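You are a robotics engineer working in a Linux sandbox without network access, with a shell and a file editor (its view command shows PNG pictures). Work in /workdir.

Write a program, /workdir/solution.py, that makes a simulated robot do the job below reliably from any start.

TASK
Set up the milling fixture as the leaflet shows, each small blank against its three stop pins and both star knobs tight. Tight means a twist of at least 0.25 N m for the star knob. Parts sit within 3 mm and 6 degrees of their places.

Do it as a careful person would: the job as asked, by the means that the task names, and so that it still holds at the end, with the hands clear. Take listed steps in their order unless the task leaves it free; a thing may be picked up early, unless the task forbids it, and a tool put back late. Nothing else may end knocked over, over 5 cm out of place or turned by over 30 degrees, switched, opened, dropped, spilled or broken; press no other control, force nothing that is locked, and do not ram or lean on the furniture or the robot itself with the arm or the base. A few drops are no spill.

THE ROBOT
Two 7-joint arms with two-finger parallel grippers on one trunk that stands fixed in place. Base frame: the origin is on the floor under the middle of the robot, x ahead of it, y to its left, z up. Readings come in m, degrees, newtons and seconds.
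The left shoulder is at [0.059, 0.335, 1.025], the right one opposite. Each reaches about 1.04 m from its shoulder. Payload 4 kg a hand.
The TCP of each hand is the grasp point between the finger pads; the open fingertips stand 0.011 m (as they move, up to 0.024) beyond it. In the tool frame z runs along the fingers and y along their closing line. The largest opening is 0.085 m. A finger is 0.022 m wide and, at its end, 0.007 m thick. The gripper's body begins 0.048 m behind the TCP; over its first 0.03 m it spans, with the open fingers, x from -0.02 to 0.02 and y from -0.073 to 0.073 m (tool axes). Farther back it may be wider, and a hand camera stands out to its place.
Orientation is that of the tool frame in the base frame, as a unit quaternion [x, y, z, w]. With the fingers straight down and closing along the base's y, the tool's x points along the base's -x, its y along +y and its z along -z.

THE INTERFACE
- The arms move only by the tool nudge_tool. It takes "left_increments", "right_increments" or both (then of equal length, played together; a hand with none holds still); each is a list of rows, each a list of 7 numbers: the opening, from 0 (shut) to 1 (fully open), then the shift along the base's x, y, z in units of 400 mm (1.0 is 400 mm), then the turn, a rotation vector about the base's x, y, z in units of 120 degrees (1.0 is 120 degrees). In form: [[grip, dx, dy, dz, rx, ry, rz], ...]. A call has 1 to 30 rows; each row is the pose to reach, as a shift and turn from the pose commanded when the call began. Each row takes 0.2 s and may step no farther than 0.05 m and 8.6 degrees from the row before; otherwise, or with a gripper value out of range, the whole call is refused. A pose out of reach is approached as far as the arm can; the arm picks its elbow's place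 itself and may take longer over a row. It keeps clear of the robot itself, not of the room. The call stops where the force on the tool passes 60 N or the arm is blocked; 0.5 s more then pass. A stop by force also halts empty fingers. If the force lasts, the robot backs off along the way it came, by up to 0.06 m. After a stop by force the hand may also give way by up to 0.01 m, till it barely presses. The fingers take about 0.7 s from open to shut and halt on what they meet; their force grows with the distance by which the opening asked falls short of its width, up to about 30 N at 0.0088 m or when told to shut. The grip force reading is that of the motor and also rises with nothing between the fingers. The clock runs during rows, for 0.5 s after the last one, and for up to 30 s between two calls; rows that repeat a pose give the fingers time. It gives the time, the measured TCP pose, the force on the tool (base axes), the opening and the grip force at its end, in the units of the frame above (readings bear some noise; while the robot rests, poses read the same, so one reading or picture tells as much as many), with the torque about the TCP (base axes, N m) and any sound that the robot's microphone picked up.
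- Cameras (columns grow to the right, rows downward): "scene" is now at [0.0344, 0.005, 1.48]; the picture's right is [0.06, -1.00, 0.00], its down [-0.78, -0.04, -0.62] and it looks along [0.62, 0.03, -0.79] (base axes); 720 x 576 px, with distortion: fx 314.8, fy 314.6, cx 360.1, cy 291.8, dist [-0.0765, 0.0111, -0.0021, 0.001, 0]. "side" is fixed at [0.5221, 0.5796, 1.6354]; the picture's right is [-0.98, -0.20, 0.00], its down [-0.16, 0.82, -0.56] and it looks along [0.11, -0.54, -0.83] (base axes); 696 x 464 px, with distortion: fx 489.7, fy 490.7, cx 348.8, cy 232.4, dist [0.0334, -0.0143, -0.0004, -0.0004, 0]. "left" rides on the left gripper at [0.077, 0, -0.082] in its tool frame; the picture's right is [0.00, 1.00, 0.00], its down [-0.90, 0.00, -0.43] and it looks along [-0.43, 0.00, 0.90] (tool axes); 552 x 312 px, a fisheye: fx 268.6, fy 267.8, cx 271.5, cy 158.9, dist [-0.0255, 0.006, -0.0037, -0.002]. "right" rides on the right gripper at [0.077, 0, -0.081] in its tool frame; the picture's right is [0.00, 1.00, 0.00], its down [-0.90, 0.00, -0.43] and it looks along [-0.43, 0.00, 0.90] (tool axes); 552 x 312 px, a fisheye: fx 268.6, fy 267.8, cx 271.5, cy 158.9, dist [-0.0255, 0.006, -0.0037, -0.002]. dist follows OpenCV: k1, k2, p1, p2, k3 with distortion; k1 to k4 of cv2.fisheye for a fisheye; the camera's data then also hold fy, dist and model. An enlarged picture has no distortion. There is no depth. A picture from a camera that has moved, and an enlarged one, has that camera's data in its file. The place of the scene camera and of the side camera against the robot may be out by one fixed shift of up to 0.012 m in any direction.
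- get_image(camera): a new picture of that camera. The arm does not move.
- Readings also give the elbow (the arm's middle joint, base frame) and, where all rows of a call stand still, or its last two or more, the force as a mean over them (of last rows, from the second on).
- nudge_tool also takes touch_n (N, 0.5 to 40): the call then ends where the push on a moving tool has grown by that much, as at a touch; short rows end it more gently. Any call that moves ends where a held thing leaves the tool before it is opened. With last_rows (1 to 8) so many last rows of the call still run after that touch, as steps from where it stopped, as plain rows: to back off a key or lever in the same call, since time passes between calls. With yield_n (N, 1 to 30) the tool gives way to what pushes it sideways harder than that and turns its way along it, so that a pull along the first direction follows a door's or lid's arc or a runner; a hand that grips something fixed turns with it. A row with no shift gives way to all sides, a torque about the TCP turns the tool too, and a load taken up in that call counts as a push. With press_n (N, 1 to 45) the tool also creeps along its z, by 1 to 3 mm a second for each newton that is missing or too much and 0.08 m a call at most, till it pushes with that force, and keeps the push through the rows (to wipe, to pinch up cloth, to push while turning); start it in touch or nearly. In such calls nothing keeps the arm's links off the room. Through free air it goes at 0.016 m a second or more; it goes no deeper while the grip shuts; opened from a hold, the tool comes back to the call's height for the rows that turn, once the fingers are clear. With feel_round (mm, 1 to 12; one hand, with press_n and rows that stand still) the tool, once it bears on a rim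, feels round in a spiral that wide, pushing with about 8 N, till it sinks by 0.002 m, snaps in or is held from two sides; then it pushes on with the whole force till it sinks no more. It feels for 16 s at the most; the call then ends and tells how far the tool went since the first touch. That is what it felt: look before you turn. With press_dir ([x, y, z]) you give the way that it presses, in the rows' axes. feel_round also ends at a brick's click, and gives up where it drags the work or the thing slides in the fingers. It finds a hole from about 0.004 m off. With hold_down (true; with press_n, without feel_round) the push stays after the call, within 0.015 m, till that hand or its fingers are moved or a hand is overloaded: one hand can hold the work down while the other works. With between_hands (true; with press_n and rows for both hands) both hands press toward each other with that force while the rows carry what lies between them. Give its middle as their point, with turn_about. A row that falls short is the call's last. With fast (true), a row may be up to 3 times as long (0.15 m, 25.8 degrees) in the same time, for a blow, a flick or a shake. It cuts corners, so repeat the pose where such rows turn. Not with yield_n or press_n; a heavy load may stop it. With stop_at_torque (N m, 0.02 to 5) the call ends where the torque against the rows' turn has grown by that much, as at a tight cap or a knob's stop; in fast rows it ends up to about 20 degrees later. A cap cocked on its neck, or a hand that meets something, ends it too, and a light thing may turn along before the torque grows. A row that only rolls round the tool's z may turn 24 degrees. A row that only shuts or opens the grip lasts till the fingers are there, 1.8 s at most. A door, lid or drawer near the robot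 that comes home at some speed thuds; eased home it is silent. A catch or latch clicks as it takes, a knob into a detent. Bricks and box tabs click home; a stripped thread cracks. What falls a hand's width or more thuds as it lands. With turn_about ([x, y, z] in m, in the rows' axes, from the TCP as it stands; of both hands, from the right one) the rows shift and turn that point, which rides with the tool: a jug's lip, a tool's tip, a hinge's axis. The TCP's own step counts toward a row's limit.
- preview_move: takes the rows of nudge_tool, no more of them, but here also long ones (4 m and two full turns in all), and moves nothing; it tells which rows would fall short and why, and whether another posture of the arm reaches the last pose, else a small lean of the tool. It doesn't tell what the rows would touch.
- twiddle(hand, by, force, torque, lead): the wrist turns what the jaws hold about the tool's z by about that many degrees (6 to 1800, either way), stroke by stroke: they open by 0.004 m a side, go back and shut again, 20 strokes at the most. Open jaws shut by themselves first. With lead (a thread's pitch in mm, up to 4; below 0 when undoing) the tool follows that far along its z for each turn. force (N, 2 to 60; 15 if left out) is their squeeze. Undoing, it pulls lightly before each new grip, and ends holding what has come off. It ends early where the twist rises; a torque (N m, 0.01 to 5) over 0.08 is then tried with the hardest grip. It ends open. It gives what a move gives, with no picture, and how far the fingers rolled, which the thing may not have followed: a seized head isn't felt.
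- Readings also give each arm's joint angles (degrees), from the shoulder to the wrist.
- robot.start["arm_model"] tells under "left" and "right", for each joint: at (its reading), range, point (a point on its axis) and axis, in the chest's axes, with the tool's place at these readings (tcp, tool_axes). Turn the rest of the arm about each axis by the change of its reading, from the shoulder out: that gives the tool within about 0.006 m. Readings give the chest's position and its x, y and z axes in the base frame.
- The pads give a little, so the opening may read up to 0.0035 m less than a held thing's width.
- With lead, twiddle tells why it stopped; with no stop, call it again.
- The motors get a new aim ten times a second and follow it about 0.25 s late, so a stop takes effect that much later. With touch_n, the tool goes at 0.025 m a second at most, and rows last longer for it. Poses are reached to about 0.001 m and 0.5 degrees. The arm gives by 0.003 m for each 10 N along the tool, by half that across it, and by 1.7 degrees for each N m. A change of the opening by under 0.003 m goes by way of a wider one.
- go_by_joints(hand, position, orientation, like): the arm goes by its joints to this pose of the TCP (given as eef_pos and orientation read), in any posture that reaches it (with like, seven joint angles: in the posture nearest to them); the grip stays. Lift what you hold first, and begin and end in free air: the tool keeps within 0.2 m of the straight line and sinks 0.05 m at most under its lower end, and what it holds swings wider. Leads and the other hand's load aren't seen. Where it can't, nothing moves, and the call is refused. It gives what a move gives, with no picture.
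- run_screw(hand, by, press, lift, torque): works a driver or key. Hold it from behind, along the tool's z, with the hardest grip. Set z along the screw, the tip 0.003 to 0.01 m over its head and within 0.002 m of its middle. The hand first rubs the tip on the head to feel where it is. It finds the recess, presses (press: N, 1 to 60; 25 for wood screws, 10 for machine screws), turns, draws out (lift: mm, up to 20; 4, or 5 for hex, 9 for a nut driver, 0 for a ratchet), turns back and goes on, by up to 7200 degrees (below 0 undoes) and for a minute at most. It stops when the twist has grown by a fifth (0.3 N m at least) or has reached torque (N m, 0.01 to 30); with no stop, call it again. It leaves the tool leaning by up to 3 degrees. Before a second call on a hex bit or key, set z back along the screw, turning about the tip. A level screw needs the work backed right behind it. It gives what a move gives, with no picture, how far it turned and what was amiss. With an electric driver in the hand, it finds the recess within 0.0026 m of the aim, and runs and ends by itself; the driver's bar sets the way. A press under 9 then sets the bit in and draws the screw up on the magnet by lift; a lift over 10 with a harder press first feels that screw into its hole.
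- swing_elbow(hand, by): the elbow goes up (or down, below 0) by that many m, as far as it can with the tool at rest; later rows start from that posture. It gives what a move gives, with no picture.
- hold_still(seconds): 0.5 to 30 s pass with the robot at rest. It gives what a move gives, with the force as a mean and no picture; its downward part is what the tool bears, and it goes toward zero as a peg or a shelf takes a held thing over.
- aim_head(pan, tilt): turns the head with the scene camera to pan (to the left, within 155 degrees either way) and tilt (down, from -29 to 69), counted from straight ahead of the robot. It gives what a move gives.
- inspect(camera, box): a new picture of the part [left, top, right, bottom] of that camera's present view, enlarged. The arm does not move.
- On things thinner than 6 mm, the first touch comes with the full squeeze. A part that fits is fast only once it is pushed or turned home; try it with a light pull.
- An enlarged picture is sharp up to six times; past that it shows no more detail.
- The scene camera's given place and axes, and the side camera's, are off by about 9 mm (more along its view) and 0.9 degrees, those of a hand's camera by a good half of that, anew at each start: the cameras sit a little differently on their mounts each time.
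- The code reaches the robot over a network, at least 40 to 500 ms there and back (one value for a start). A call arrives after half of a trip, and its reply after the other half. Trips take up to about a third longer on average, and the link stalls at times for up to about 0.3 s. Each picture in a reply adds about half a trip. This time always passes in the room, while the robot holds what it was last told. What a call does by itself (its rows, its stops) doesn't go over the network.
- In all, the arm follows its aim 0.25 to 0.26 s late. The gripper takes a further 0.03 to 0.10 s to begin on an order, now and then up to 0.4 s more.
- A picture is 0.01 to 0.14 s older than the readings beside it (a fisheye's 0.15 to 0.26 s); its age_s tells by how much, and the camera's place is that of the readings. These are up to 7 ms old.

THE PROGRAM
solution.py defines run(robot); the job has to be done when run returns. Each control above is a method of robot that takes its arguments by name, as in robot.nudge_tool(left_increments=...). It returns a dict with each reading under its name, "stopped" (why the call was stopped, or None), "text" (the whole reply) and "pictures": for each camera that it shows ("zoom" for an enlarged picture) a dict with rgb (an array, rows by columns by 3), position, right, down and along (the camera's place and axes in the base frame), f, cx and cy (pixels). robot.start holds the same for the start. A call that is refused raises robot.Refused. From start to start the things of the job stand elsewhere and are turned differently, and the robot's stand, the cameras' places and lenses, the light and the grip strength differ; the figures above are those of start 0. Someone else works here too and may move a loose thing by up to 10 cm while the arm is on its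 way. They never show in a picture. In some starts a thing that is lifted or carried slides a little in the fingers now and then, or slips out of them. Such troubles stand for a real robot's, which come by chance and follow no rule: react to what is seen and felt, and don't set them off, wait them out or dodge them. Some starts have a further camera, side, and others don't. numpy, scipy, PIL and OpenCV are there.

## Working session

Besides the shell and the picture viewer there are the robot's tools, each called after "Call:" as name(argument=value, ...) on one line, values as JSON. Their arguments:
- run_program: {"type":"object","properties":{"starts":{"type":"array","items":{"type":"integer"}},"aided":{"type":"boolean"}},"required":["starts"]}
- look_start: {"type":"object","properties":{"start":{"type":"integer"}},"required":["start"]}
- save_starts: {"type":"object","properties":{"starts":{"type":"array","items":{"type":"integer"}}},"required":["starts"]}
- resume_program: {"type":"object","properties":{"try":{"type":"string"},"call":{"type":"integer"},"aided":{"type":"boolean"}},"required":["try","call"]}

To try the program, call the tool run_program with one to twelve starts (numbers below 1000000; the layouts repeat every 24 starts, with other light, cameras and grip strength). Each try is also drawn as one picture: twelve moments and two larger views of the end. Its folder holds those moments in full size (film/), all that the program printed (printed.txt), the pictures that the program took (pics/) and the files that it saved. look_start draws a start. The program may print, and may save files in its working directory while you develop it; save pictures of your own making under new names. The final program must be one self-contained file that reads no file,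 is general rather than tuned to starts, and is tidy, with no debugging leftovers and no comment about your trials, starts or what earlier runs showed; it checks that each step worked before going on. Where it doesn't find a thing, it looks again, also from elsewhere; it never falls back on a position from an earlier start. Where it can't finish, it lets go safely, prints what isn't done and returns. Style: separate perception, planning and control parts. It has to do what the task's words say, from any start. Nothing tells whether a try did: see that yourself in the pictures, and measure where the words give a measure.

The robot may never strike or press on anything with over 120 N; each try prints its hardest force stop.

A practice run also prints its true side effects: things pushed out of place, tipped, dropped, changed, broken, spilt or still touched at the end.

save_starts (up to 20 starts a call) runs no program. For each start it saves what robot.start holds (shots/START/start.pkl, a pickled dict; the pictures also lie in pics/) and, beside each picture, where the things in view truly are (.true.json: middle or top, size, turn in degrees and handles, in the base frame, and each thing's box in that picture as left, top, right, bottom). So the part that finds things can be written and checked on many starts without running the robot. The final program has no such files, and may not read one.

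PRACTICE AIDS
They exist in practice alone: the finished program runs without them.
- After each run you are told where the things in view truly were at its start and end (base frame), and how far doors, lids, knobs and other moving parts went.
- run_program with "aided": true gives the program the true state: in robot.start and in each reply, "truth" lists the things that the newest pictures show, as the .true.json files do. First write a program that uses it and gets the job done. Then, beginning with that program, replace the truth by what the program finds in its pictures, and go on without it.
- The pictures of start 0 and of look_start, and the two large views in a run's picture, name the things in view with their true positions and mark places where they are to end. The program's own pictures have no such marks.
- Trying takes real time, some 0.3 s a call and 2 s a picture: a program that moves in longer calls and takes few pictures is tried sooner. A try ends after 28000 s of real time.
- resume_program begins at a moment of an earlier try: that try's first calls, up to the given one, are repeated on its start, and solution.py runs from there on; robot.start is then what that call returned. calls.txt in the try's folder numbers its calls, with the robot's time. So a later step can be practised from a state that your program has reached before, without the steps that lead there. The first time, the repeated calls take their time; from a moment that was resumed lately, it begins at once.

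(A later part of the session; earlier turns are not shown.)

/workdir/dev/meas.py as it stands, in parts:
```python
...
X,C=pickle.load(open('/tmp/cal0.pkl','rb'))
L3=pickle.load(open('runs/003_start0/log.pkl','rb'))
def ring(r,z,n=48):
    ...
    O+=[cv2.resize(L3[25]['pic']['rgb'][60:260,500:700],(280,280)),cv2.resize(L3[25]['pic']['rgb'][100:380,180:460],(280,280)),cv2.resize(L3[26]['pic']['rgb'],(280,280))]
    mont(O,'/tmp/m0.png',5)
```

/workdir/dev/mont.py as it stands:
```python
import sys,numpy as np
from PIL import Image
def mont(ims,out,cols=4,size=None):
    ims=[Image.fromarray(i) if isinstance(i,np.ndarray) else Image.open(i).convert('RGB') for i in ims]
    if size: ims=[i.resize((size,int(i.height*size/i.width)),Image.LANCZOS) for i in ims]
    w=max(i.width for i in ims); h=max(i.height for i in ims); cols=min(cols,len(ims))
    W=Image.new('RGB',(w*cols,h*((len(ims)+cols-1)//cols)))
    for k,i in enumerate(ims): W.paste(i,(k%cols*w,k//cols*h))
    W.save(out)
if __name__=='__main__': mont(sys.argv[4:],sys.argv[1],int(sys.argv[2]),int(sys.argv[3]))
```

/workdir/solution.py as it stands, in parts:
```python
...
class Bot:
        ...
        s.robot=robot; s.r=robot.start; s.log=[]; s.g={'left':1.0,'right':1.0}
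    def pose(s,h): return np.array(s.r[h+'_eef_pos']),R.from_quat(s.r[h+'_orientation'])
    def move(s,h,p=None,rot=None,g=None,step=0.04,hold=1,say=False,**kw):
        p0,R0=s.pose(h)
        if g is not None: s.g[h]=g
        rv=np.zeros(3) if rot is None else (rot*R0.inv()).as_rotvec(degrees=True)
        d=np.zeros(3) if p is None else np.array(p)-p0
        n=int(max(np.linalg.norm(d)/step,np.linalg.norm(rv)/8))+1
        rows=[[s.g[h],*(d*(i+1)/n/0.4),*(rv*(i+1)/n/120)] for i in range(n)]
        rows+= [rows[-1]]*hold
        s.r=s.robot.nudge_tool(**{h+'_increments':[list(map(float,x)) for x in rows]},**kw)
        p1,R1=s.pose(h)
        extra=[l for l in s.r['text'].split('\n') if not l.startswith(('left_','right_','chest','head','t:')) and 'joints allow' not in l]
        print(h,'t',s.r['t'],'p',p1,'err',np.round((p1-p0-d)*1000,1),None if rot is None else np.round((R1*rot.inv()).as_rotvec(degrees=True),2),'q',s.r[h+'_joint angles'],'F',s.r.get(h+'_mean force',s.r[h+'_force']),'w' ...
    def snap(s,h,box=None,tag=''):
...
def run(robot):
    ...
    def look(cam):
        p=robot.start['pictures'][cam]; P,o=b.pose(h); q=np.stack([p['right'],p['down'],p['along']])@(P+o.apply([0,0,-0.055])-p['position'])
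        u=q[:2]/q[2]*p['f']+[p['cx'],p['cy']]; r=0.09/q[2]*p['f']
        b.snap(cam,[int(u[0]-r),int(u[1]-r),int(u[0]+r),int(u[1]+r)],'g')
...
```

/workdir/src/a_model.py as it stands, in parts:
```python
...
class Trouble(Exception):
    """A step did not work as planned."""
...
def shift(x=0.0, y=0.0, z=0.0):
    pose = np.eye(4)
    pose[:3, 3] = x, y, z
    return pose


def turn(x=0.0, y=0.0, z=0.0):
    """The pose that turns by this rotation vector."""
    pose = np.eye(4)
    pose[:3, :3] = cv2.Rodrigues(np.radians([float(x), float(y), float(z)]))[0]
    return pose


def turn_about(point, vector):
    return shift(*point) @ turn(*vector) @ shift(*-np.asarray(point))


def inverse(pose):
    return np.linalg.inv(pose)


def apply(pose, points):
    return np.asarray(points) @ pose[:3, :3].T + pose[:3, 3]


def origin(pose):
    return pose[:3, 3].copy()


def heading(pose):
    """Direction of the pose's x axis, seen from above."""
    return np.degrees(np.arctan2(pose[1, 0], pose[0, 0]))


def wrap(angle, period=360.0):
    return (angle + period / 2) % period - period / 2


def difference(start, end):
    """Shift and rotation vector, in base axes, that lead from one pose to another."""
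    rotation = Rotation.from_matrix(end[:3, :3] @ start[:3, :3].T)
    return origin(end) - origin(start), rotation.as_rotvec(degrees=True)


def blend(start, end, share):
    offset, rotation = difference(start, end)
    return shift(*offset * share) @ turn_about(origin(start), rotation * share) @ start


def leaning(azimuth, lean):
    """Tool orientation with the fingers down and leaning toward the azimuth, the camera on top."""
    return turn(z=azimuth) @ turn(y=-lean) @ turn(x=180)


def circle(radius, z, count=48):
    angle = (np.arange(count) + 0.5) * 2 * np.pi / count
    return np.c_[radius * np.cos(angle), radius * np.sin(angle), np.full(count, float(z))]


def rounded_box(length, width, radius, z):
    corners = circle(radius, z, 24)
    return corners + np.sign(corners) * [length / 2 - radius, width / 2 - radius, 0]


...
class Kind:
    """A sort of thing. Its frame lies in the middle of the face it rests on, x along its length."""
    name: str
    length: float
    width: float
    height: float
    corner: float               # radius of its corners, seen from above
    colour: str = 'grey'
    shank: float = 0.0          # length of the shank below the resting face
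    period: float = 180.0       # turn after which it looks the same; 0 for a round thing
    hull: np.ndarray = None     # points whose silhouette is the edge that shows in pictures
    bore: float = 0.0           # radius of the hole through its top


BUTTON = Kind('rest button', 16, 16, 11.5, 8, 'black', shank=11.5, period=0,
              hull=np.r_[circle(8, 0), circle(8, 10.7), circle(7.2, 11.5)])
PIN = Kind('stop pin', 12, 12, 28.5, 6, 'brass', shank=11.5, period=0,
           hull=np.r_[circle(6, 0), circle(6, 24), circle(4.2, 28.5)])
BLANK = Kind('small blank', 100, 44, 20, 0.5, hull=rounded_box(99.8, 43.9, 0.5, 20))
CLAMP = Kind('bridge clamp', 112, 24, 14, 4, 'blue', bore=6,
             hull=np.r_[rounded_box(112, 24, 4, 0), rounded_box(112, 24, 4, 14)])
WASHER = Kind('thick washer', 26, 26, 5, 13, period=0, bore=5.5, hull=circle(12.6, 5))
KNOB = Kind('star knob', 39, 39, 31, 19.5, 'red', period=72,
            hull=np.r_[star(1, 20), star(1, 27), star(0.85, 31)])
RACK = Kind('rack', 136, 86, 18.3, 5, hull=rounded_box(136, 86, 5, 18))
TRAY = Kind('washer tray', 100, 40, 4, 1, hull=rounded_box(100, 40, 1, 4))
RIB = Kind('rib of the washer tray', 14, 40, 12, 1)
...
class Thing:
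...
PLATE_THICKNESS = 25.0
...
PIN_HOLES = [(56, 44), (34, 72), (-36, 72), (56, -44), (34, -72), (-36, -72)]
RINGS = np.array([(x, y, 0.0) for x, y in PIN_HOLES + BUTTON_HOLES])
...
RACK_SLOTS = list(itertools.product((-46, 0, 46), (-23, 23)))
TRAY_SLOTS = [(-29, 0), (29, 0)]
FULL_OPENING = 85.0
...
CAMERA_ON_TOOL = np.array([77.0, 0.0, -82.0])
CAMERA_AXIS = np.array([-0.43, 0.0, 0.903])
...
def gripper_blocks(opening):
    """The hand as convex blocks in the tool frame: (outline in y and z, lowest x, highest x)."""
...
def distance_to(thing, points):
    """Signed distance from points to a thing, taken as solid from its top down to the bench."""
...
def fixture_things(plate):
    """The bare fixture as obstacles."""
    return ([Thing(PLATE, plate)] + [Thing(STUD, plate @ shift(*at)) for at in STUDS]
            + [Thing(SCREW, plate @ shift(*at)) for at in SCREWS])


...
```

```bash
cd /workdir; cat > src/b_perception.py <<'E'
# ======================================================================================================
# Perception: pictures in, poses out
# ======================================================================================================

# Weights on log R, G, B that are high on a colour and low round it. Grey things reflect whatever is
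# near, so their edges count in either sense.
COLOUR_CUES = {'black': (-0.33, -0.34, -0.33), 'brass': (0.5, 0.0, -1.0), 'yellow': (0.5, 0.5, -1.0),
               'blue': (-0.6, -0.4, 1.0), 'red': (1.0, -1.0, 0.0)}
# log(R/G) and log(B/G) of each colour, less those of the green bench top.
CHROMA = {'bench': (0.0, 0.0), 'grey': (0.3, 0.2), 'red': (1.3, 0.25), 'blue': (-0.2, 0.65),
          'brass': (0.5, -0.55)}
FAINTEST_EDGE = 0.04


class View:
    """An enlarged, undistorted picture with the corrected pose of its camera."""

    def __init__(self, picture, mount):
        self.log_rgb = np.log(picture['rgb'].astype(np.float32) + 10)
        self.reported = np.eye(4)
        axes = np.c_[picture['right'], picture['down'], picture['along']]
        self.reported[:3, :3] = Rotation.from_matrix(axes).as_matrix()
        self.reported[:3, 3] = np.array(picture['position']) * 1000
        self.pose = self.reported @ mount
        self.focal = picture['f']
        self.centre = np.array([picture['cx'], picture['cy']])
        self.hidden = np.zeros(self.log_rgb.shape[:2], np.uint8)

    def project(self, points, pose=None):
        pose = self.pose if pose is None else pose
        local = (points - pose[:3, 3]) @ pose[:3, :3]
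        return local[..., :2] / np.maximum(local[..., 2:], 1.0) * self.focal + self.centre

    def pixels_per_mm(self, point):
        return self.focal / max((point - origin(self.pose)) @ self.pose[:3, 2], 1.0)

    def hide(self, points, margin=3):
        """Marks the silhouette of these points as covering whatever lies behind."""
        outline = cv2.convexHull(np.round(self.project(points)).astype(np.int32))
        cv2.fillConvexPoly(self.hidden, outline, 1)
        cv2.polylines(self.hidden, [outline], True, 1, 2 * margin + 1)

    def shows(self, pixels):
        height, width = self.hidden.shape
        column, row = np.round(pixels[..., 0]).astype(int), np.round(pixels[..., 1]).astype(int)
        inside = (column >= 2) & (column < width - 2) & (row >= 2) & (row < height - 2)
        return inside & (self.hidden[row.clip(0, height - 1), column.clip(0, width - 1)] == 0)

    def colours_at(self, points):
        return sample(self.log_rgb, self.project(points))


def sample(image, pixels):
    where = [pixels[..., 1], pixels[..., 0]]
    return np.stack([map_coordinates(image[..., k], where, order=1, mode='nearest') for k in range(3)], -1)


def contrast(inside, outside, colour):
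    """How much of an edge of that colour lies between two log colours."""
    if colour in COLOUR_CUES:
        return (inside - outside) @ np.float32(COLOUR_CUES[colour])
    step = inside - outside
    return np.abs(step.mean(-1)) + np.abs(step[..., 0] + step[..., 2] - 2 * step[..., 1]) / 2


def find_edges(view, pixels, normals, reach, colour):
    """For each pixel, the offset along its normal to the best edge within reach, and its strength."""
    steps = np.arange(-np.ceil(reach) - 1.25, np.ceil(reach) + 1.3, 0.25)
    smooth = cv2.GaussianBlur(view.log_rgb, (0, 0), 0.7)
    profile = sample(smooth, pixels[:, None] + steps[:, None] * normals[:, None])
    strength = contrast(profile[:, :-10], profile[:, 10:], colour)
    offsets = steps[5:-5]
    best = np.argmax(strength * (1 - 0.3 * (offsets / offsets[-1]) ** 2), axis=1)
    return offsets[best], strength[np.arange(len(best)), best]


def silhouette(view, pose, hull, count, longest=np.inf):
    """Points round the silhouette of a convex hull (in its own frame) and their normals in the picture."""
    pixels = view.project(apply(pose, hull))
    first = cv2.convexHull(pixels.astype(np.float32), returnPoints=False)[:, 0]
    second = np.roll(first, -1)
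    sides = pixels[second] - pixels[first]
    lengths = np.linalg.norm(sides, axis=1) + 1e-9
    used = lengths * (np.linalg.norm(hull[second, :2] - hull[first, :2], axis=1) < longest)
    ends = np.cumsum(used)
    along = (np.arange(count) + 0.5) / count * ends[-1]
    side = np.searchsorted(ends, along)
    share = ((ends[side] - along) / lengths[side])[:, None]
    normals = sides[side, ::-1] * [1, -1] / lengths[side, None]
    return hull[first[side]] * share + hull[second[side]] * (1 - share), normals


def outline(view, kind, pose):
    """The edges by which a thing shows: its silhouette and the rim of its bore."""
    points, normals = silhouette(view, pose, kind.hull, 120 if kind.length > 50 else 72,
                                 longest=4.0 if kind is KNOB else np.inf)
    if kind.bore:
        rim, outward = silhouette(view, pose, circle(kind.bore, kind.height), 36)
        points, normals = np.r_[points, rim], np.r_[normals, -outward]
    return points, normals


def on_the_level(pose, values):
    """The freedom of a thing that stands on a level surface."""
    return shift(values[0], values[1]) @ turn_about(origin(pose), (0, 0, values[2])) @ pose


def search_outline(view, kind, poses, step):
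    """The one of these nearby poses at which the outline lies best on edges."""
    points, normals = outline(view, kind, poses[len(poses) // 2])
    spread = max(1.0, 0.6 * step * view.pixels_per_mm(origin(poses[0])))
    smooth = cv2.GaussianBlur(view.log_rgb, (0, 0), 0.6 * spread)
    pixels = view.project(np.stack([apply(pose, points) for pose in poses]))
    strength = contrast(sample(smooth, pixels - spread * normals), sample(smooth, pixels + spread * normals),
                        kind.colour)
    return poses[np.argmax((np.sqrt(strength.clip(0, 0.6)) * view.shows(pixels)).sum(axis=1))]


def edge_support(view, kind, pose):
    """The share of the visible outline that lies on an edge in the picture."""
    points, normals = outline(view, kind, pose)
    pixels = view.project(apply(pose, points))
    visible = view.shows(pixels)
    near = max(1.2, 0.55 * view.pixels_per_mm(origin(pose)))
    offsets, strength = find_edges(view, pixels, normals, 2.5 * near, kind.colour)
    good = visible & (np.abs(offsets) <= near) & (strength > FAINTEST_EDGE)
    return good.sum() / max(visible.sum(), 0.3 * len(points))


def fit_outline(view, kind, start, freedom=on_the_level, stiffness=(0.02, 0.02, 0.02)):
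    """Moves a pose within its freedom until the outline lies on the picture's edges."""
    values = np.zeros(len(stiffness))
    scale = view.pixels_per_mm(origin(start))
    for reach in (max(3.0, 1.6 * scale), max(2.0, 1.0 * scale), max(2.0, 0.6 * scale)):
        points, normals = outline(view, kind, freedom(start, values))
        pixels = view.project(apply(freedom(start, values), points))
        offsets, strength = find_edges(view, pixels, normals, reach, kind.colour)
        edges = pixels + offsets[:, None] * normals
        weight = view.shows(pixels) * (strength > FAINTEST_EDGE)

        def misfit(trial):
            gaps = view.project(apply(freedom(start, trial), points)) - edges
            return np.r_[(gaps * normals).sum(axis=1) * weight, trial * stiffness]

        values = least_squares(misfit, values, loss='cauchy', f_scale=reach / 4, max_nfev=12).x
    return freedom(start, values)


def locate(view, thing, reach, swing=6.0):
    """Finds a standing thing within reach of where it is expected: its pose and its edge support."""
    kind = thing.kind
    step = max(1.0, reach / 10)
    offsets = np.arange(-np.ceil(reach / step), np.ceil(reach / step) + 1) * step
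    turns = np.linspace(-swing, swing, 2 * int(swing * kind.length / 250) + 3) if kind.period else [0.0]
    turned = [on_the_level(thing.pose, (0, 0, angle)) for angle in turns]
    poses = [shift(x, y) @ pose for pose in turned for x in offsets for y in offsets]
    pose = fit_outline(view, kind, search_outline(view, kind, poses, step),
                       stiffness=(0.02, 0.02, 0.02 if kind.period else 50.0))
    return pose, edge_support(view, kind, pose)


# ---- The plate's rings, which also calibrate the cameras ----------------------------------------------

class Plan:
    """Views redrawn as seen from straight above, true to scale at one height."""

    def __init__(self, views, low, high, z, pitch):
        self.low, self.z, self.pitch = np.asarray(low, float), z, pitch
        x, y = np.meshgrid(np.arange(low[0], high[0], pitch), np.arange(low[1], high[1], pitch))
        self.points = np.stack([x, y, np.full_like(x, z)], axis=-1)
        self.log_rgb = np.zeros(self.points.shape, np.float32)
        self.seen = np.zeros(x.shape, bool)
        for view in views:
            pixels = view.project(self.points).astype(np.float32)
            shown = view.shows(pixels)
            blur = max(0.6, 0.4 * pitch * view.pixels_per_mm(self.points.mean(axis=(0, 1))))
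            colours = cv2.remap(cv2.GaussianBlur(view.log_rgb, (0, 0), blur), pixels, None, cv2.INTER_LINEAR)
            if (shown & self.seen).any():
                colours += np.median((self.log_rgb - colours)[shown & self.seen], axis=0)
            self.log_rgb[shown & ~self.seen] = colours[shown & ~self.seen]
            self.seen |= shown

    def place(self, cell):
        return self.low + np.asarray(cell) * self.pitch

    def covered_by(self, thing, margin=0.0):
        flat = self.points.copy()
        flat[..., 2] = -1000
        return distance_to(thing, flat) < margin


def find_plate(view, low, high, z):
    """The plate's rough pose, from the pattern of its six yellow rings; None if they don't show."""
    plan = Plan([view], low, high, z, 1.5)
    yellow = plan.log_rgb @ np.float32(COLOUR_CUES['yellow'])
    spots = (cv2.GaussianBlur(yellow, (0, 0), 3.6) - cv2.GaussianBlur(yellow, (0, 0), 8)) * plan.seen
    rows, columns = np.nonzero((spots == cv2.dilate(spots, np.ones((13, 13)))) & (spots > 0.03))
    strongest = np.argsort(-spots[rows, columns])[:70]
    found = plan.place(np.c_[columns, rows][strongest]) @ [1, 1j]
    pattern = np.array(PIN_HOLES) @ [1, 1j]
    best, least = None, 20.0
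    for (a, b), (p, q) in itertools.product([(2, 5), (1, 4), (0, 5)], itertools.permutations(found, 2)):
        factor = (q - p) / (pattern[b] - pattern[a])
        if abs(abs(factor) - 1) < 0.1:
            misses = np.abs((p + factor * (pattern - pattern[a]))[:, None] - found).min(axis=1)
            if misses.clip(0, 8).sum() < least:
                least, middle = misses.clip(0, 8).sum(), p - factor * pattern[a]
                best = shift(middle.real, middle.imag, z) @ turn(z=np.degrees(np.angle(factor)))
    return best


def find_rings(view, plate):
    """The rings that show near where this plate pose puts them: their places on the plate, their pixels."""
    rim = circle(1, 0, 40)
    places, pixels = [], []
    for index, ring in enumerate(RINGS):
        radius, colour = (8.5, 'yellow') if index < len(PIN_HOLES) else (9.4, 'black')
        flat = Kind('ring', 2 * radius, 2 * radius, 0, radius, colour, period=0, hull=rim * radius)
        pose, support = locate(view, Thing(flat, plate @ shift(*ring)), 4.0)
        if support > 0.7 and view.shows(view.project(apply(pose, flat.hull))).mean() > 0.8:
            places.append(ring)
            pixels.append(view.project(origin(pose)))
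    return np.array(places), np.array(pixels)


def small_motion(values):
    return shift(*values[:3]) @ turn(*values[3:6])


def calibrate_hands(sightings, plate):
    """The plate's pose and each hand camera's error of mount, from (camera, view, rings, pixels)."""
    cameras = sorted({camera for camera, *_ in sightings})

    def unpack(values):
        mounts = {camera: small_motion(values[4 + 6 * k:]) for k, camera in enumerate(cameras)}
        return shift(*values[:3]) @ plate @ turn(z=values[3]), mounts

    def misfit(values):
        pose, mounts = unpack(values)
        gaps = [(view.project(apply(pose, rings), view.reported @ mounts[camera]) - pixels)
                for camera, view, rings, pixels in sightings]
        # The noise of a pose reading moves all rings of a picture together, so their mean counts less.
        gaps = [(gap - 0.8 * gap.mean(axis=0)).ravel() for gap in gaps]
        return np.concatenate(gaps + [values[4:] * np.tile([0.02] * 3 + [0.2] * 3, len(cameras))])

    fit = least_squares(misfit, np.zeros(4 + 6 * len(cameras)), loss='soft_l1', f_scale=0.3)
    return (*unpack(fit.x), np.median(np.abs(fit.fun)))


def calibrate_fixed_camera(view, rings, pixels):
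    """The error of mount of a camera that sees these rings, whose places are known."""
    def misfit(values):
        gaps = view.project(rings, view.reported @ small_motion(values)) - pixels
        return np.r_[gaps.ravel() / 0.3, values[:3] / 12, values[3:] / 0.9]

    return small_motion(least_squares(misfit, np.zeros(6), loss='soft_l1', f_scale=2.0).x)


# ---- The survey of the bench ---------------------------------------------------------------------------

class ColourPlan(Plan):
    """A plan whose cells are sorted by colour, with the bench top as the reference."""

    def __init__(self, views, low, high, z, pitch=2.0):
        super().__init__(views, low, high, z, pitch)
        chroma = self.log_rgb[..., [0, 2]] - self.log_rgb[..., [1]]
        greenest = self.seen & (chroma.sum(-1) <= np.percentile(chroma.sum(-1)[self.seen], 40))
        chroma -= np.median(chroma[greenest], axis=0)
        self.light = self.log_rgb.mean(-1) - np.median(self.log_rgb[greenest].mean(-1))
        nearest = np.argmin([np.linalg.norm(chroma - value, axis=-1) for value in CHROMA.values()], axis=0)
        self.masks = {name: (nearest == k) & self.seen for k, name in enumerate(CHROMA)}
        self.masks['black'] = (self.light < -0.45) & self.masks['grey']
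        self.masks['grey'] &= ~self.masks['black']


def match_rectangles(plan, mask, kind, count):
    """Rough poses of the places where the mask is most like the top of this kind of thing."""
    size = int(np.hypot(kind.length, kind.width) / 2 / plan.pitch) + 5
    x, y = np.meshgrid(*[np.arange(-size, size + 1) * plan.pitch] * 2)
    cells = np.stack([x, y, np.full_like(x, -1000)], axis=-1)
    angles = np.arange(0, 180, 6) if kind.period == 180 else [0]
    scores = []
    for angle in angles:
        distance = distance_to(Thing(kind, turn(z=angle)), cells)
        inside, border = distance < -1.5, (distance > 1.5) & (distance < 7)
        kernel = np.float32(inside / inside.sum() - 0.7 * border / border.sum())
        scores.append(cv2.filter2D(mask.astype(np.float32), -1, kernel, borderType=cv2.BORDER_CONSTANT))
    best, score = np.argmax(scores, axis=0), np.max(scores, axis=0)
    poses = []
    while len(poses) < count and score.max() > 0.45:
        row, column = np.unravel_index(score.argmax(), score.shape)
        poses.append(shift(*plan.place((column, row)), plan.z - kind.height) @ turn(z=angles[best[row, column]]))
        score[plan.covered_by(Thing(kind, poses[-1]), 0.4 * kind.width)] = 0
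    return poses


class Survey:
    """What lies on the bench round the fixture, from pictures of the scene camera."""

    def __init__(self, views, plate):
        self.views, self.plate = views, plate
        self.bench = plate[2, 3] - PLATE_THICKNESS
        self.low, self.high = work_area(plate)
        self.things = []
        for view in views:
            view.hide(apply(plate, np.r_[rounded_box(160, 240, 8, 0), rounded_box(160, 240, 8, -4)]), 1)
            view.hide(apply(plate, np.r_[rounded_box(104, 112, 8, 0), rounded_box(104, 112, 8, 46),
                                         rounded_box(104, 40, 19, 90)]), 1)
        for rack in self.find(RACK, 2):
            self.find_pegs(rack)
        self.find(KNOB, 2)
        self.find(CLAMP, 2)
        self.find(BLANK, 2, accept=self.is_plain)
        for tray in self.find(TRAY, 1):
            self.find_washers(tray)
        self.find_backdrop()

    def view_of(self, pose):
        """The picture that has this place nearest to its middle."""
        return min(self.views, key=lambda view: abs(view.project(origin(pose))[0] - view.hidden.shape[1] / 2))

    def find(self, kind, count, accept=lambda thing: True):
        plan = ColourPlan(self.views, self.low, self.high, self.bench + kind.height)
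        mask = plan.masks[kind.colour] & (plan.light > (0.15 if kind is RACK else -np.inf))
        for thing in self.things:
            mask &= ~plan.covered_by(thing, 2.0)
        found = []
        for pose in match_rectangles(plan, mask, kind, count + 2):
            pose, support = locate(self.view_of(pose), Thing(kind, pose), 10.0, 36.0 if kind is KNOB else 6.0)
            if support > 0.55 and accept(Thing(kind, pose)):
                found.append((support, Thing(kind, pose)))
        kept = []
        for _, thing in sorted(found, key=lambda entry: -entry[0]):
            if len(kept) < count and all(distance_to(other, origin(thing.pose)) > 0 for other in kept):
                kept.append(thing)
        self.things += kept
        return kept

    def is_plain(self, thing):
        """Tells a blank from the washer tray, which has much the same outline."""
        x, y = np.meshgrid(np.arange(-42.0, 43, 2), np.arange(-14.0, 15, 2))
        top = apply(thing.pose, np.stack([x, y, np.full_like(x, thing.kind.height)], axis=-1))
        light = self.view_of(thing.pose).colours_at(top).mean(-1)
        detail = cv2.GaussianBlur(light, (0, 0), 0.6) - cv2.GaussianBlur(light, (0, 0), 2.5)
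        return np.percentile(np.abs(detail), 75) < 0.018

    def find_pegs(self, rack):
        for slot in RACK_SLOTS:
            pose = rack.pose @ shift(*slot, RACK.height)
            view = self.view_of(pose)
            body = np.median(view.colours_at(apply(pose, circle(3, 11, 12))), axis=0)
            ground = np.median(view.colours_at(apply(pose, circle(16, 0, 16))), axis=0)
            if contrast(body, ground, 'yellow') > 0.35:
                self.things.append(Thing(PIN, pose))
            elif contrast(body, ground, 'black') > 0.7:
                self.things.append(Thing(BUTTON, pose))

    def find_washers(self, tray):
        for slot in TRAY_SLOTS:
            self.things.append(Thing(RIB, tray.pose @ shift(*slot)))
            pose, support = locate(self.view_of(tray.pose), Thing(WASHER, tray.pose @ shift(*slot, RIB.height)), 5.0)
            if support > 0.6:
                self.things.append(Thing(WASHER, pose))

    def find_backdrop(self):
        """Large things behind the fixture, such as the leaflet's stand, as tall obstacles."""
        plan = ColourPlan(self.views, self.low, self.high, self.bench)
        mask = plan.seen & ~plan.masks['bench'] & (plan.points[..., 0] > self.plate[0, 3] + 100)
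        for thing in self.things:
            mask &= ~plan.covered_by(thing, 1.6 * thing.kind.height)
        mask = cv2.morphologyEx(mask.astype(np.uint8), cv2.MORPH_OPEN, np.ones((5, 5), np.uint8))
        for contour in cv2.findContours(mask, cv2.RETR_EXTERNAL, cv2.CHAIN_APPROX_SIMPLE)[0]:
            middle, (length, width), angle = cv2.minAreaRect(contour)
            if length * width * plan.pitch ** 2 > 6000:
                kind = Kind('backdrop', length * plan.pitch, width * plan.pitch, 120, 1)
                self.things.append(Thing(kind, shift(*plan.place(middle), self.bench) @ turn(z=angle)))


def work_area(plate):
    """The low and high corner of the stretch of bench where the parts are looked for."""
    return plate[:2, 3] - [270, 470], plate[:2, 3] + [330, 470]


E
cat > src/c_planning.py <<'E'
# ======================================================================================================
# Planning: grips, reach and paths
# ======================================================================================================

SHOULDERS = {'left': np.array([60.0, 335.0, 1025.0]), 'right': np.array([60.0, -335.0, 1025.0])}
WRIST_ON_TOOL = np.array([0.0, 0.0, -309.5])
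WRIST_REACH = 728.0
PARKED = {'left': shift(500, 420, 1000) @ leaning(0, 20), 'right': shift(500, -420, 1000) @ leaning(0, 20)}


def inward(side):
    """The sign of the azimuths that point from this arm's side toward the middle."""
    return -1 if side == 'left' else 1


def viewing_pose(target, azimuth, lean, distance):
    """The tool pose at which the hand camera looks straight at the target."""
    return shift(*target) @ leaning(azimuth, lean) @ shift(*-(CAMERA_ON_TOOL + distance * CAMERA_AXIS))


def calibration_poses(side, plate):
    """Views of the plate that differ enough to tell every error of the camera's mount apart."""
    return [viewing_pose(origin(plate) + [ahead, inward(side) * across, 0], inward(side) * azimuth, lean, distance)
            for azimuth, lean, distance, ahead, across in
            [(0, 25, 260, 15, -70), (-40, 35, 240, 15, 0), (20, 55, 250, 15, 0), (80, 30, 235, 0, 10),
             (25, 16, 240, -20, 0), (0, 28, 260, 15, 70)]]


E
cat > src/d_control.py <<'E'
# ======================================================================================================
# Control: the arms and the cameras
# ======================================================================================================

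class Slipped(Trouble):
    """The held part has left the fingers."""


class Arm:
    """One arm, moved by absolute poses. The robot takes increments, so its aim is tracked here."""

    def __init__(self, robot, side):
        self.robot, self.side = robot, side
        self.reading = robot.start
        self.aim = self.pose
        self.opening = FULL_OPENING

    def read(self, name):
        return np.array(self.reading[f'{self.side}_{name}'], float)

    @property
    def pose(self):
        pose = shift(*self.read('eef_pos') * 1000)
        pose[:3, :3] = Rotation.from_quat(self.read('orientation')).as_matrix()
        return pose

    @property
    def width(self):
        return float(self.read('gripper_width')) * 1000

    @property
    def force(self):
        return self.read('mean force' if f'{self.side}_mean force' in self.reading else 'force')

    def move(self, *waypoints, opening=None, step=35.0, rest=1, **options):
        """Goes through the waypoints on straight lines. Returns False if something stopped it."""
        if opening is not None:
            self.opening = opening
        poses = [self.aim]
        for waypoint in waypoints:
            start = poses[-1]
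            offset, rotation = difference(start, waypoint)
            count = int(max(np.linalg.norm(offset) / step, np.linalg.norm(rotation) / 8.2)) + 1
            poses += [blend(start, waypoint, (k + 1) / count) for k in range(count)]
        poses = poses[1:] + poses[-1:] * rest
        return all(self.play(poses[first:first + 30], options) for first in range(0, len(poses), 30))

    def play(self, poses, options):
        rows = []
        for pose in poses:
            offset, rotation = difference(self.aim, pose)
            rows.append([self.opening / FULL_OPENING, *(offset / 400).tolist(), *(rotation / 120).tolist()])
        self.reading = self.robot.nudge_tool(**{f'{self.side}_increments': rows}, **options)
        if self.reading['stopped'] or 'out of reach' in self.reading['text']:
            self.aim = self.pose
            return False
        offset, rotation = difference(poses[-1], self.pose)
        if np.linalg.norm(self.force) > 2.5:
            self.aim = poses[-1]
        elif np.abs(offset).max() > 1.5 or np.abs(rotation).max() > 0.8:
            self.aim = self.pose
        else:
            self.aim = blend(poses[-1], self.pose, 0.25)
        return True


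class Cameras:
    """Takes enlarged pictures and corrects their poses by what is known of each camera's mount."""

    def __init__(self, robot):
        self.robot = robot
        self.lenses = dict(robot.start['pictures'])
        self.mounts = {name: np.eye(4) for name in self.lenses}

    def enlarge(self, name, directions):
        """A picture of the box that holds these directions, given in the camera's frame."""
        lens = self.lenses[name]
        matrix = np.array([[lens['f'], 0, lens['cx']], [0, lens.get('fy', lens['f']), lens['cy']], [0, 0, 1]])
        model = cv2.fisheye if lens.get('model') == 'fisheye' else cv2
        pixels = model.projectPoints(np.array(directions, float).reshape(1, -1, 3), np.zeros(3), np.zeros(3),
                                     matrix, np.array(lens.get('dist', np.zeros(4)), float))[0].reshape(-1, 2)
        size = np.array(lens['rgb'].shape[1::-1])
        low = pixels.min(axis=0).clip(0, size - 40)
        high = pixels.max(axis=0).clip(low + 40, size)
        reply = self.robot.inspect(camera=name, box=[int(value) for value in (*low, *high)])
        return View(reply['pictures']['zoom'], self.mounts[name])

    def scene(self, low, high, z):
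        """The scene camera's picture of a level rectangle."""
        corners = [(x, y, z) for x in (low[0], high[0]) for y in (low[1], high[1])]
        camera = View(self.lenses['scene'], self.mounts['scene']).pose
        return self.enlarge('scene', apply(inverse(camera), corners))

    def hand(self, arm, target, radius):
        """A hand camera's picture of a ball round the target, with the fingers marked as hiding."""
        offset = apply(inverse(arm.pose), target) - CAMERA_ON_TOOL
        right = np.array([0.0, 1.0, 0.0])
        middle = np.array([right, np.cross(CAMERA_AXIS, right), CAMERA_AXIS]) @ offset
        view = self.enlarge(arm.side, middle + circle(radius, 0, 16))
        for block, low, high in gripper_blocks(round(arm.width))[:10]:
            view.hide(apply(arm.pose, [(x, *corner) for corner in block for x in (low, high)]))
        return view


E
cat > src/e_job.py <<'E'
# ======================================================================================================
# The job
# ======================================================================================================

class Job:
    def __init__(self, robot):
        self.robot = robot
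        self.arms = {side: Arm(robot, side) for side in SHOULDERS}
        self.cameras = Cameras(robot)
        self.plate = None
        self.loose = []
        self.placed = []

    def turn_hands_round(self):
        """Brings the hand cameras to the far side, where they look down on a leaning hand's work."""
        for side, arm in self.arms.items():
            halfway = shift(*(origin(arm.pose) + origin(PARKED[side])) / 2) @ leaning(90 * inward(side), 0)
            if not arm.move(halfway, PARKED[side]):
                raise Trouble(f'the {side} hand could not be turned round')

    def measure_plate(self):
        """Finds the plate, and calibrates all cameras on its rings."""
        low, high, z = (450, -350), (1000, 400), 765
        plate = find_plate(self.cameras.scene(low, high, z), low, high, z)
        if plate is None:
            raise Trouble('the fixture plate was not found')
        sightings = []
        for side, arm in self.arms.items():
            for pose in calibration_poses(side, plate):
                arm.move(pose, rest=3)
                view = self.cameras.hand(arm, origin(plate), 115)
                rough = find_plate(view, plate[:2, 3] - 140, plate[:2, 3] + 140, plate[2, 3])
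                rings, pixels = find_rings(view, rough) if rough is not None else ([], [])
                if len(rings) >= 5:
                    sightings.append((side, view, rings, pixels))
            arm.move(PARKED[side])
            plate, mounts, misfit = calibrate_hands(sightings, plate)
            self.cameras.mounts.update(mounts)
        self.plate = plate
        view = self.cameras.scene(plate[:2, 3] - 110, plate[:2, 3] + 110, plate[2, 3])
        rings, pixels = find_rings(view, find_plate(view, plate[:2, 3] - 140, plate[:2, 3] + 140, plate[2, 3]))
        self.cameras.mounts['scene'] = calibrate_fixed_camera(view, apply(plate, rings), pixels)

    def survey(self):
        low, high = work_area(self.plate)
        middle, bench = self.plate[1, 3], self.plate[2, 3] - PLATE_THICKNESS
        views = [self.cameras.scene(low, (high[0], middle + 70), bench),
                 self.cameras.scene((low[0], middle - 70), high, bench)]
        self.loose = Survey(views, self.plate).things


def run(robot):
    job = Job(robot)
    job.turn_hands_round()
    job.measure_plate()
    job.survey()
E
cat > dev/wrap.py <<'E'


# ---------------- development harness (not part of the final program) ----------------
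import pickle as _pk, time as _time, traceback as _tb, sys as _sys
np.set_printoptions(precision=1, suppress=True, linewidth=200)
_LOG = []; _VIEWS = []; _FILE = [None]; _N = [0]
def _p(*a):
    if _FILE[0] is None: _FILE[0] = open('trace.txt', 'w')
    print(*a, file=_FILE[0], flush=True)
def _fmt(x):
    if isinstance(x, np.ndarray) and x.shape == (4, 4):
        return f'<{x[0,3]:.1f} {x[1,3]:.1f} {x[2,3]:.1f} h{heading(x):.1f} t{np.degrees(np.arccos(min(1,abs(x[2,2])))):.1f}>'
    if isinstance(x, Thing): return x.kind.name + _fmt(x.pose)
    if isinstance(x, Kind): return x.name
    if isinstance(x, View): return f'view{getattr(x, "_id", "")}'
    if isinstance(x, Arm): return x.side
    if isinstance(x, (float, np.floating)): return f'{x:.2f}'
    if isinstance(x, (tuple, list)): return '(' + ', '.join(map(_fmt, x[:8])) + (' ...%d' % len(x) if len(x) > 8 else '') + ')' if len(x) < 9 else f'[{len(x)}]'
    if isinstance(x, dict): return str({k: _fmt(v) for k, v in x.items()})
    if isinstance(x, np.ndarray): return str(x) if x.size < 7 else f'arr{x.shape}'
    if hasattr(x, '__dataclass_fields__'): return type(x).__name__ + '(' + ', '.join(_fmt(getattr(x, k)) for k in x.__dataclass_fields__) + ')'
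    return repr(x) if isinstance(x, (int, str, bool, type(None), np.bool_, np.integer)) else ''
def _trace(owner, name):
    f = owner.get(name) if isinstance(owner, dict) else getattr(owner, name, None)
    if f is None: return
    def g(*a, **k):
        t = _time.process_time()
        if not isinstance(owner, dict): _p('>>', name, *[_fmt(x) for x in a[1:]])
        try: r = f(*a, **k)
        except Trouble as e:
            _p('!!', name, type(e).__name__, e); raise
        if isinstance(owner, dict) or r is not None: _p('  =', name, *[_fmt(x) for x in a], '->', _fmt(r), f'{_time.process_time()-t:.1f}s')
        return r
    if isinstance(owner, dict): owner[name] = g
    else: setattr(owner, name, g)
class _Robot:
    def __init__(s, r): s._r = r; s.start = r.start; s.Refused = r.Refused; s._truth = {}
    def __getattr__(s, name):
        f = getattr(s._r, name)
        def g(**k):
            r = f(**k); _N[0] += 1
            if 't' in r and name != 'aim_head':
                h = k.get('hand') or ('left' if 'left_increments' in k else 'right' if 'right_increments' in k else s._h); s._h = h
                rows = k.get(h + '_increments', [[0]*7]); o = {a: b for a, b in k.items() if 'increments' not in a}
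                T = shift(*np.array(r[h+'_eef_pos'])*1000); T[:3,:3] = Rotation.from_quat(r[h+'_orientation']).as_matrix()
                extra = [l for l in r['text'].split('\n') if not l.startswith(('left_', 'right_', 'chest', 'head', 't:')) and 'joints allow' not in l]
                _p(f'{_N[0]} t{r["t"]} {h[0]} {"" if name=="nudge_tool" else name} n{len(rows)} g{rows[-1][0]*85:.0f} d{np.array(rows[-1][1:4])*400}', o or '', _fmt(T), 'F', np.array(r.get(h+'_mean force', r[h+'_force'])), 'T', r[h+'_wrist_torque'], f'w{r[h+"_gripper_width"]*1000:.1f}/{r[h+"_gripper_force"]:.0f}', 'q', [int(v) for v in r[h+'_joint angles']], ('STOP ' + r['stopped']) if r['stopped'] else '', extra or '')
            for i, t in enumerate(r.get('truth') or []):
                key = (t['name'], tuple(t['centre']), t.get('tilt'))
                if key not in s._truth:
                    s._truth[key] = 1
                    _p('      truth', t['name'], t['centre'], 'yaw', t.get('yaw'), 'tilt', t.get('tilt'), {a: b for a, b in t.items() if a not in ('name', 'centre', 'yaw', 'tilt', 'size', 'foot_top_z', 'box')} or '')
            if name == 'inspect': _LOG.append(r['pictures']['zoom'])
            return r
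        return g
def _install():
    enlarge = Cameras.enlarge
    def e(s, *a):
        v = enlarge(s, *a); v._id = len(_VIEWS); _VIEWS.append((_LOG[-1], v.pose, v.hidden, a[0], _N[0])); return v
    Cameras.enlarge = e
    for n in _FUNCS: _trace(globals(), n)
    for c in _CLASSES:
        c = globals().get(c)
        for n in list(vars(c)) if c else []:
            if callable(vars(c)[n]) and not n.startswith('_') and n not in _QUIET and not isinstance(vars(c)[n], staticmethod): _trace(c, n)
    init = Survey.__init__
    def si(s, *a, **k):
        loc = globals()['locate']; globals()['locate'] = _locate0
        try: init(s, *a, **k)
        finally: globals()['locate'] = loc
        _p('  survey', _fmt(a[0]), ' '.join(_fmt(t) for t in s.things))
    Survey.__init__ = si
    ji = Job.__init__
    def j(s, *a): ji(s, *a); _JOB.append(s)
    Job.__init__ = j
_JOB = []; _locate0 = locate
_FUNCS = ['find_plate', 'find_rings', 'calibrate_hands', 'calibrate_fixed_camera', 'plan_transfer', 'plan_drag', 'locate_in_hand', 'locate_part', 'plan_regrip', 'find_fallen']
_CLASSES = ['Job', 'Hand']; _QUIET = ['obstacles']
_run0 = run
def run(robot):
    _install(); t0 = _time.time()
    try: globals().get('_main', _run0)(_Robot(robot))
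    except Exception: _tb.print_exc(file=_sys.stdout); _p(_tb.format_exc())
    finally:
        j = _JOB[0] if _JOB else None
        _pk.dump(dict(views=[({**p, 'rgb': cv2.imencode('.png', p['rgb'])[1]}, pose, np.packbits(h), n, c) for p, pose, h, n, c in _VIEWS], plate=j and j.plate, mounts=j and j.cameras.mounts), open('log.pkl', 'wb'))
        print(f'real {_time.time()-t0:.0f}s cpu {_time.process_time():.0f}s')
E
cat > dev/build.sh <<'E'
#!/bin/sh
# build.sh [final | extra.py]
cd /workdir
cat src/a_model.py src/b_perception.py src/c_planning.py src/d_control.py src/e_job.py > dev/core.py
if [ "$1" = final ]; then cp dev/core.py solution.py; else cat dev/core.py dev/wrap.py $1 > solution.py; fi
python3 -m py_compile solution.py && wc -l dev/core.py
E
cat > dev/off.py <<'E'
"""offline helpers"""
import sys,glob,pickle; sys.path.insert(0,'/workdir/dev')
import core; from core import *
from mont import mont
np.set_printoptions(precision=2,suppress=True,linewidth=200)
def load(run):
    d=glob.glob(f'/workdir/runs/{int(run):03d}_*')[0] if str(run).isdigit() else run
    return pickle.load(open(d+'/log.pkl','rb'))
def view(L,i,hidden=True):
    p,pose,h,n,c=L['views'][i]; p={**p,'rgb':cv2.imdecode(p['rgb'],1)}
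    v=View(p,np.eye(4)); v.pose=pose; v.rgb=p['rgb'].copy(); v.name=n; v.call=c
    if hidden: v.hidden=np.unpackbits(h)[:v.hidden.size].reshape(v.hidden.shape).copy()
    return v
def draw(v,things,col=(255,0,255),r=0):
    for t in things:
        if t.kind.hull is None: pts=rounded_box(t.kind.length,t.kind.width,1,0); cv2.polylines(v.rgb,[np.round(v.project(apply(t.pose,pts))).astype('i4')],True,(0,255,255)); continue
        for u in v.project(apply(t.pose,outline(v,t.kind,t.pose)[0])): cv2.circle(v.rgb,tuple(np.round(u).astype(int).tolist()),r,col,-1)
    return v.rgb
def edge_hidden(v):
    cv2.drawContours(v.rgb,cv2.findContours(v.hidden,cv2.RETR_LIST,cv2.CHAIN_APPROX_NONE)[0],-1,(0,200,255)); return v.rgb
def f(x): return f'<{x[0,3]:.1f} {x[1,3]:.1f} {x[2,3]:.1f} h{heading(x):.1f} t{np.degrees(np.arccos(np.clip(x[2,2],-1,1))):.1f}>'
E
chmod +x dev/build.sh; dev/build.sh; df -h /workdir | tail -1
```

```text
794 dev/core.py
/dev/vda        252G  1.6G   80G   2% /
```

Call:
run_program(starts=[0], aided=true)

```text
start 0: the program ran to its end; ended at 60 s after 32 calls; force stops 0; side effects: none; picture: runs/007_start0/film.png
truly, at the start (base frame, m): rest button middle [0.57, 0.342, 0.759], turned -76.0 degrees; rest button middle [0.581, 0.297, 0.759], turned -76.0 degrees; rest button middle [0.592, 0.253, 0.759], turned -76.0 degrees; rest button middle [0.614, 0.353, 0.759], turned -76.0 degrees; rest button middle [0.625, 0.308, 0.759], turned -76.0 degrees; rest button middle [0.636, 0.264, 0.759], turned -76.0 degrees; stop pin middle [0.548, -0.147, 0.767], turned -81.0 degrees; stop pin middle [0.555, -0.193, 0.767], turned -81.0 degrees; stop pin middle [0.563, -0.238, 0.767], turned -81.0 degrees; stop pin middle [0.594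, -0.14, 0.767], turned -81.0 degrees; stop pin middle [0.601, -0.185, 0.767], turned -81.0 degrees; stop pin middle [0.608, -0.231, 0.767], turned -81.0 degrees; small blank middle [0.802, 0.229, 0.75], turned -87.0 degrees; bridge clamp middle [0.843, 0.314, 0.747], turned 28.0 degrees; thick washer middle [0.569, 0.07, 0.754], turned -105.0 degrees; small blank middle [0.742, -0.128, 0.75], turned -92.0 degrees
truly, at the end (base frame, m): rest button middle [0.57, 0.342, 0.759], turned -76.0 degrees; rest button middle [0.581, 0.297, 0.759], turned -76.0 degrees; rest button middle [0.592, 0.253, 0.759], turned -76.0 degrees; rest button middle [0.614, 0.353, 0.759], turned -76.0 degrees; rest button middle [0.625, 0.308, 0.759], turned -76.0 degrees; rest button middle [0.636, 0.264, 0.759], turned -76.0 degrees; stop pin middle [0.548, -0.147, 0.767], turned -81.0 degrees; stop pin middle [0.555, -0.193, 0.767], turned -81.0 degrees; stop pin middle [0.563, -0.238, 0.767], turned -81.0 degrees; stop pin middle [0.594, -0.14, 0.767], turned -81.0 degrees; stop pin middle [0.601, -0.185, 0.767], turned -81.0 degrees; stop pin middle [0.608, -0.231, 0.767], turned -81.0 degrees; small blank middle [0.802, 0.229, 0.75], turned -87.0 degrees; bridge clamp middle [0.843, 0.314, 0.747], turned 28.0 degrees; thick washer middle [0.569, 0.07, 0.754], turned -105.0 degrees; small blank middle [0.742, -0.128, 0.75], turned -92.0 degrees
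real 49s cpu 7s
```

```bash
cd /workdir; grep -v "truth\| q \[" runs/007_start0/trace.txt | cut -c1-1500
```

```text
>> turn_hands_round
>> measure_plate
  = find_plate view0 (450, -350) (1000, 400) 765 -> <752.1 49.0 765.0 h0.0 t0.0> 0.0s
  = find_plate view1 [612.1 -91. ] [892.1 189. ] 765.00 -> <722.9 36.5 765.0 h0.0 t0.0> 0.0s
  = find_rings view1 <722.9 36.5 765.0 h0.0 t0.0> -> (arr(10, 3), arr(10, 2)) 0.2s
  = find_plate view2 [612.1 -91. ] [892.1 189. ] 765.00 -> <725.3 36.5 765.0 h0.0 t0.0> 0.0s
  = find_rings view2 <725.3 36.5 765.0 h0.0 t0.0> -> (arr(12, 3), arr(12, 2)) 0.2s
  = find_plate view3 [612.1 -91. ] [892.1 189. ] 765.00 -> <723.6 36.9 765.0 h-0.6 t0.0> 0.0s
  = find_rings view3 <723.6 36.9 765.0 h-0.6 t0.0> -> (arr(11, 3), arr(11, 2)) 0.2s
  = find_plate view4 [612.1 -91. ] [892.1 189. ] 765.00 -> <722.9 38.0 765.0 h0.0 t0.0> 0.0s
  = find_rings view4 <722.9 38.0 765.0 h0.0 t0.0> -> (arr(12, 3), arr(12, 2)) 0.1s
  = find_plate view5 [612.1 -91. ] [892.1 189. ] 765.00 -> <724.2 37.0 765.0 h0.4 t0.0> 0.0s
  = find_rings view5 <724.2 37.0 765.0 h0.4 t0.0> -> (arr(12, 3), arr(12, 2)) 0.2s
  = find_plate view6 [612.1 -91. ] [892.1 189. ] 765.00 -> <726.0 36.9 765.0 h-0.3 t0.0> 0.0s
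  = find_rings view6 <726.0 36.9 765.0 h-0.3 t0.0> -> (arr(9, 3), arr(9, 2)) 0.1s
  = calibrate_hands (('left', view1, arr(10, 3), arr(10, 2)), ('left', view2, arr(12, 3), arr(12, 2)), ('left', view3, arr(11, 3), arr(11, 2)), ('left', view4, arr(12, 3), arr(12, 2)), ('left', view5, arr(12, 3), arr(12, 2)), ('left', view6, arr(9, 3), arr(9, 2))) <752.1 49.0 765.0 h0.0 t0.0> -> (<724.8 38.8 765.7 h-0.0 t0.0>, {'left': '<1.4 1.1 -1.0 h0.2 t0.7>'}, 0.11) 0.0s
  = find_plate view7 [ 584.8 -101.2] [864.8 178.8] 765.74 -> <724.8 42.3 765.7 h0.9 t0.0> 0.0s
  = find_rings view7 <724.8 42.3 765.7 h0.9 t0.0> -> (arr(11, 3), arr(11, 2)) 0.2s
  = find_plate view8 [ 584.8 -101.2] [864.8 178.8] 765.74 -> <723.9 42.0 765.7 h0.0 t0.0> 0.0s
  = find_rings view8 <723.9 42.0 765.7 h0.0 t0.0> -> (arr(8, 3), arr(8, 2)) 0.2s
  = find_plate view9 [ 584.8 -101.2] [864.8 178.8] 765.74 -> <722.8 38.6 765.7 h0.6 t0.0> 0.0s
  = find_rings view9 <722.8 38.6 765.7 h0.6 t0.0> -> (arr(12, 3), arr(12, 2)) 0.2s
  = find_plate view10 [ 584.8 -101.2] [864.8 178.8] 765.74 -> <724.6 37.2 765.7 h0.6 t0.0> 0.0s
  = find_rings view10 <724.6 37.2 765.7 h0.6 t0.0> -> (arr(7, 3), arr(7, 2)) 0.2s
  = find_plate view11 [ 584.8 -101.2] [864.8 178.8] 765.74 -> <725.0 39.0 765.7 h1.1 t0.0> 0.0s
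  = find_rings view11 <725.0 39.0 765.7 h1.1 t0.0> -> (arr(7, 3), arr(7, 2)) 0.2s
  = find_plate view12 [ 584.8 -101.2] [864.8 178.8] 765.74 -> <720.9 37.1 765.7 h-0.6 t0.0> 0.0s
  = find_rings view12 <720.9 37.1 765.7 h-0.6 t0.0> -> (arr(9, 3), arr(9, 2)) 0.2s
  = calibrate_hands [12] <724.8 38.8 765.7 h-0.0 t0.0> -> (<725.1 39.1 765.3 h-0.0 t0.0>, {'left': '<1.0 1.2 -0.6 h0.2 t0.7>', 'right': '<2.2 -2.4 9.4 h-0.1 t0.3>'}, 0.14) 0.1s
  = find_plate view13 [ 585.1 -100.9] [865.1 179.1] 765.29 -> <751.2 52.1 765.3 h1.2 t0.0> 0.0s
  = find_rings view13 <751.2 52.1 765.3 h1.2 t0.0> -> (arr(6, 3), arr(6, 2)) 0.2s
  = calibrate_fixed_camera view13 arr(6, 3) arr(6, 2) -> <9.3 -3.6 12.9 h0.2 t1.3> 0.0s
>> survey
  survey (view14, view15) rack<578.9 -189.7 740.3 h99.0 t0.0> rack<604.0 302.2 740.3 h103.9 t0.0> stop pin<608.8 -231.5 758.6 h99.0 t0.0> stop pin<563.4 -238.7 758.6 h99.0 t0.0> stop pin<601.6 -186.1 758.6 h99.0 t0.0> stop pin<556.2 -193.3 758.6 h99.0 t0.0> stop pin<594.5 -140.7 758.6 h99.0 t0.0> stop pin<549.0 -147.9 758.6 h99.0 t0.0> rest button<637.3 263.0 758.6 h103.9 t0.0> rest button<592.7 252.0 758.6 h103.9 t0.0> rest button<626.3 307.7 758.6 h103.9 t0.0> rest button<581.6 296.7 758.6 h103.9 t0.0> rest button<615.3 352.4 758.6 h103.9 t0.0> rest button<570.6 341.3 758.6 h103.9 t0.0> star knob<571.8 151.1 740.3 h26.9 t0.0> star knob<607.3 -76.8 740.3 h-28.7 t0.0> bridge clamp<730.7 -233.1 740.3 h161.8 t0.0> small blank<741.9 -128.6 740.3 h-2.3 t0.0> small blank<802.6 228.6 740.3 h3.0 t0.0> washer tray<561.9 41.0 740.3 h74.6 t0.0> rib of the washer tray<554.2 13.1 740.3 h74.6 t0.0> thick washer<554.7 13.1 752.3 h74.6 t0.0> rib of the washer tray<569.6 69.0 740.3 h74.6 t0.0> backdrop<940.1 364.1 740.3 h0.0 t0.0> backdrop<970.1 -34.9 740.3 h90.0 t0.0>
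```

```bash
cd /workdir; cat > dev/surv.py <<'E'
from off import *
O=[]
for r in sys.argv[1:]:
    r,_,i=r.partition(':'); L=load(r); i=int(i or -2)
    vs=[view(L,i,False),view(L,i+1,False)]
    S=Survey(vs,L['plate'])
    from collections import Counter
    print(r,f(L['plate']),dict(Counter(t.kind.name for t in S.things)))
    for v in vs: edge_hidden(v); O.append(draw(v,S.things))
mont(O,'/tmp/m0.png',2)
E
python3 dev/surv.py 7
```

```text
7 <725.1 39.1 765.3 h-0.0 t0.0> {'rack': 2, 'stop pin': 6, 'rest button': 6, 'star knob': 2, 'bridge clamp': 1, 'small blank': 2, 'washer tray': 1, 'rib of the washer tray': 2, 'thick washer': 1, 'backdrop': 2}
```

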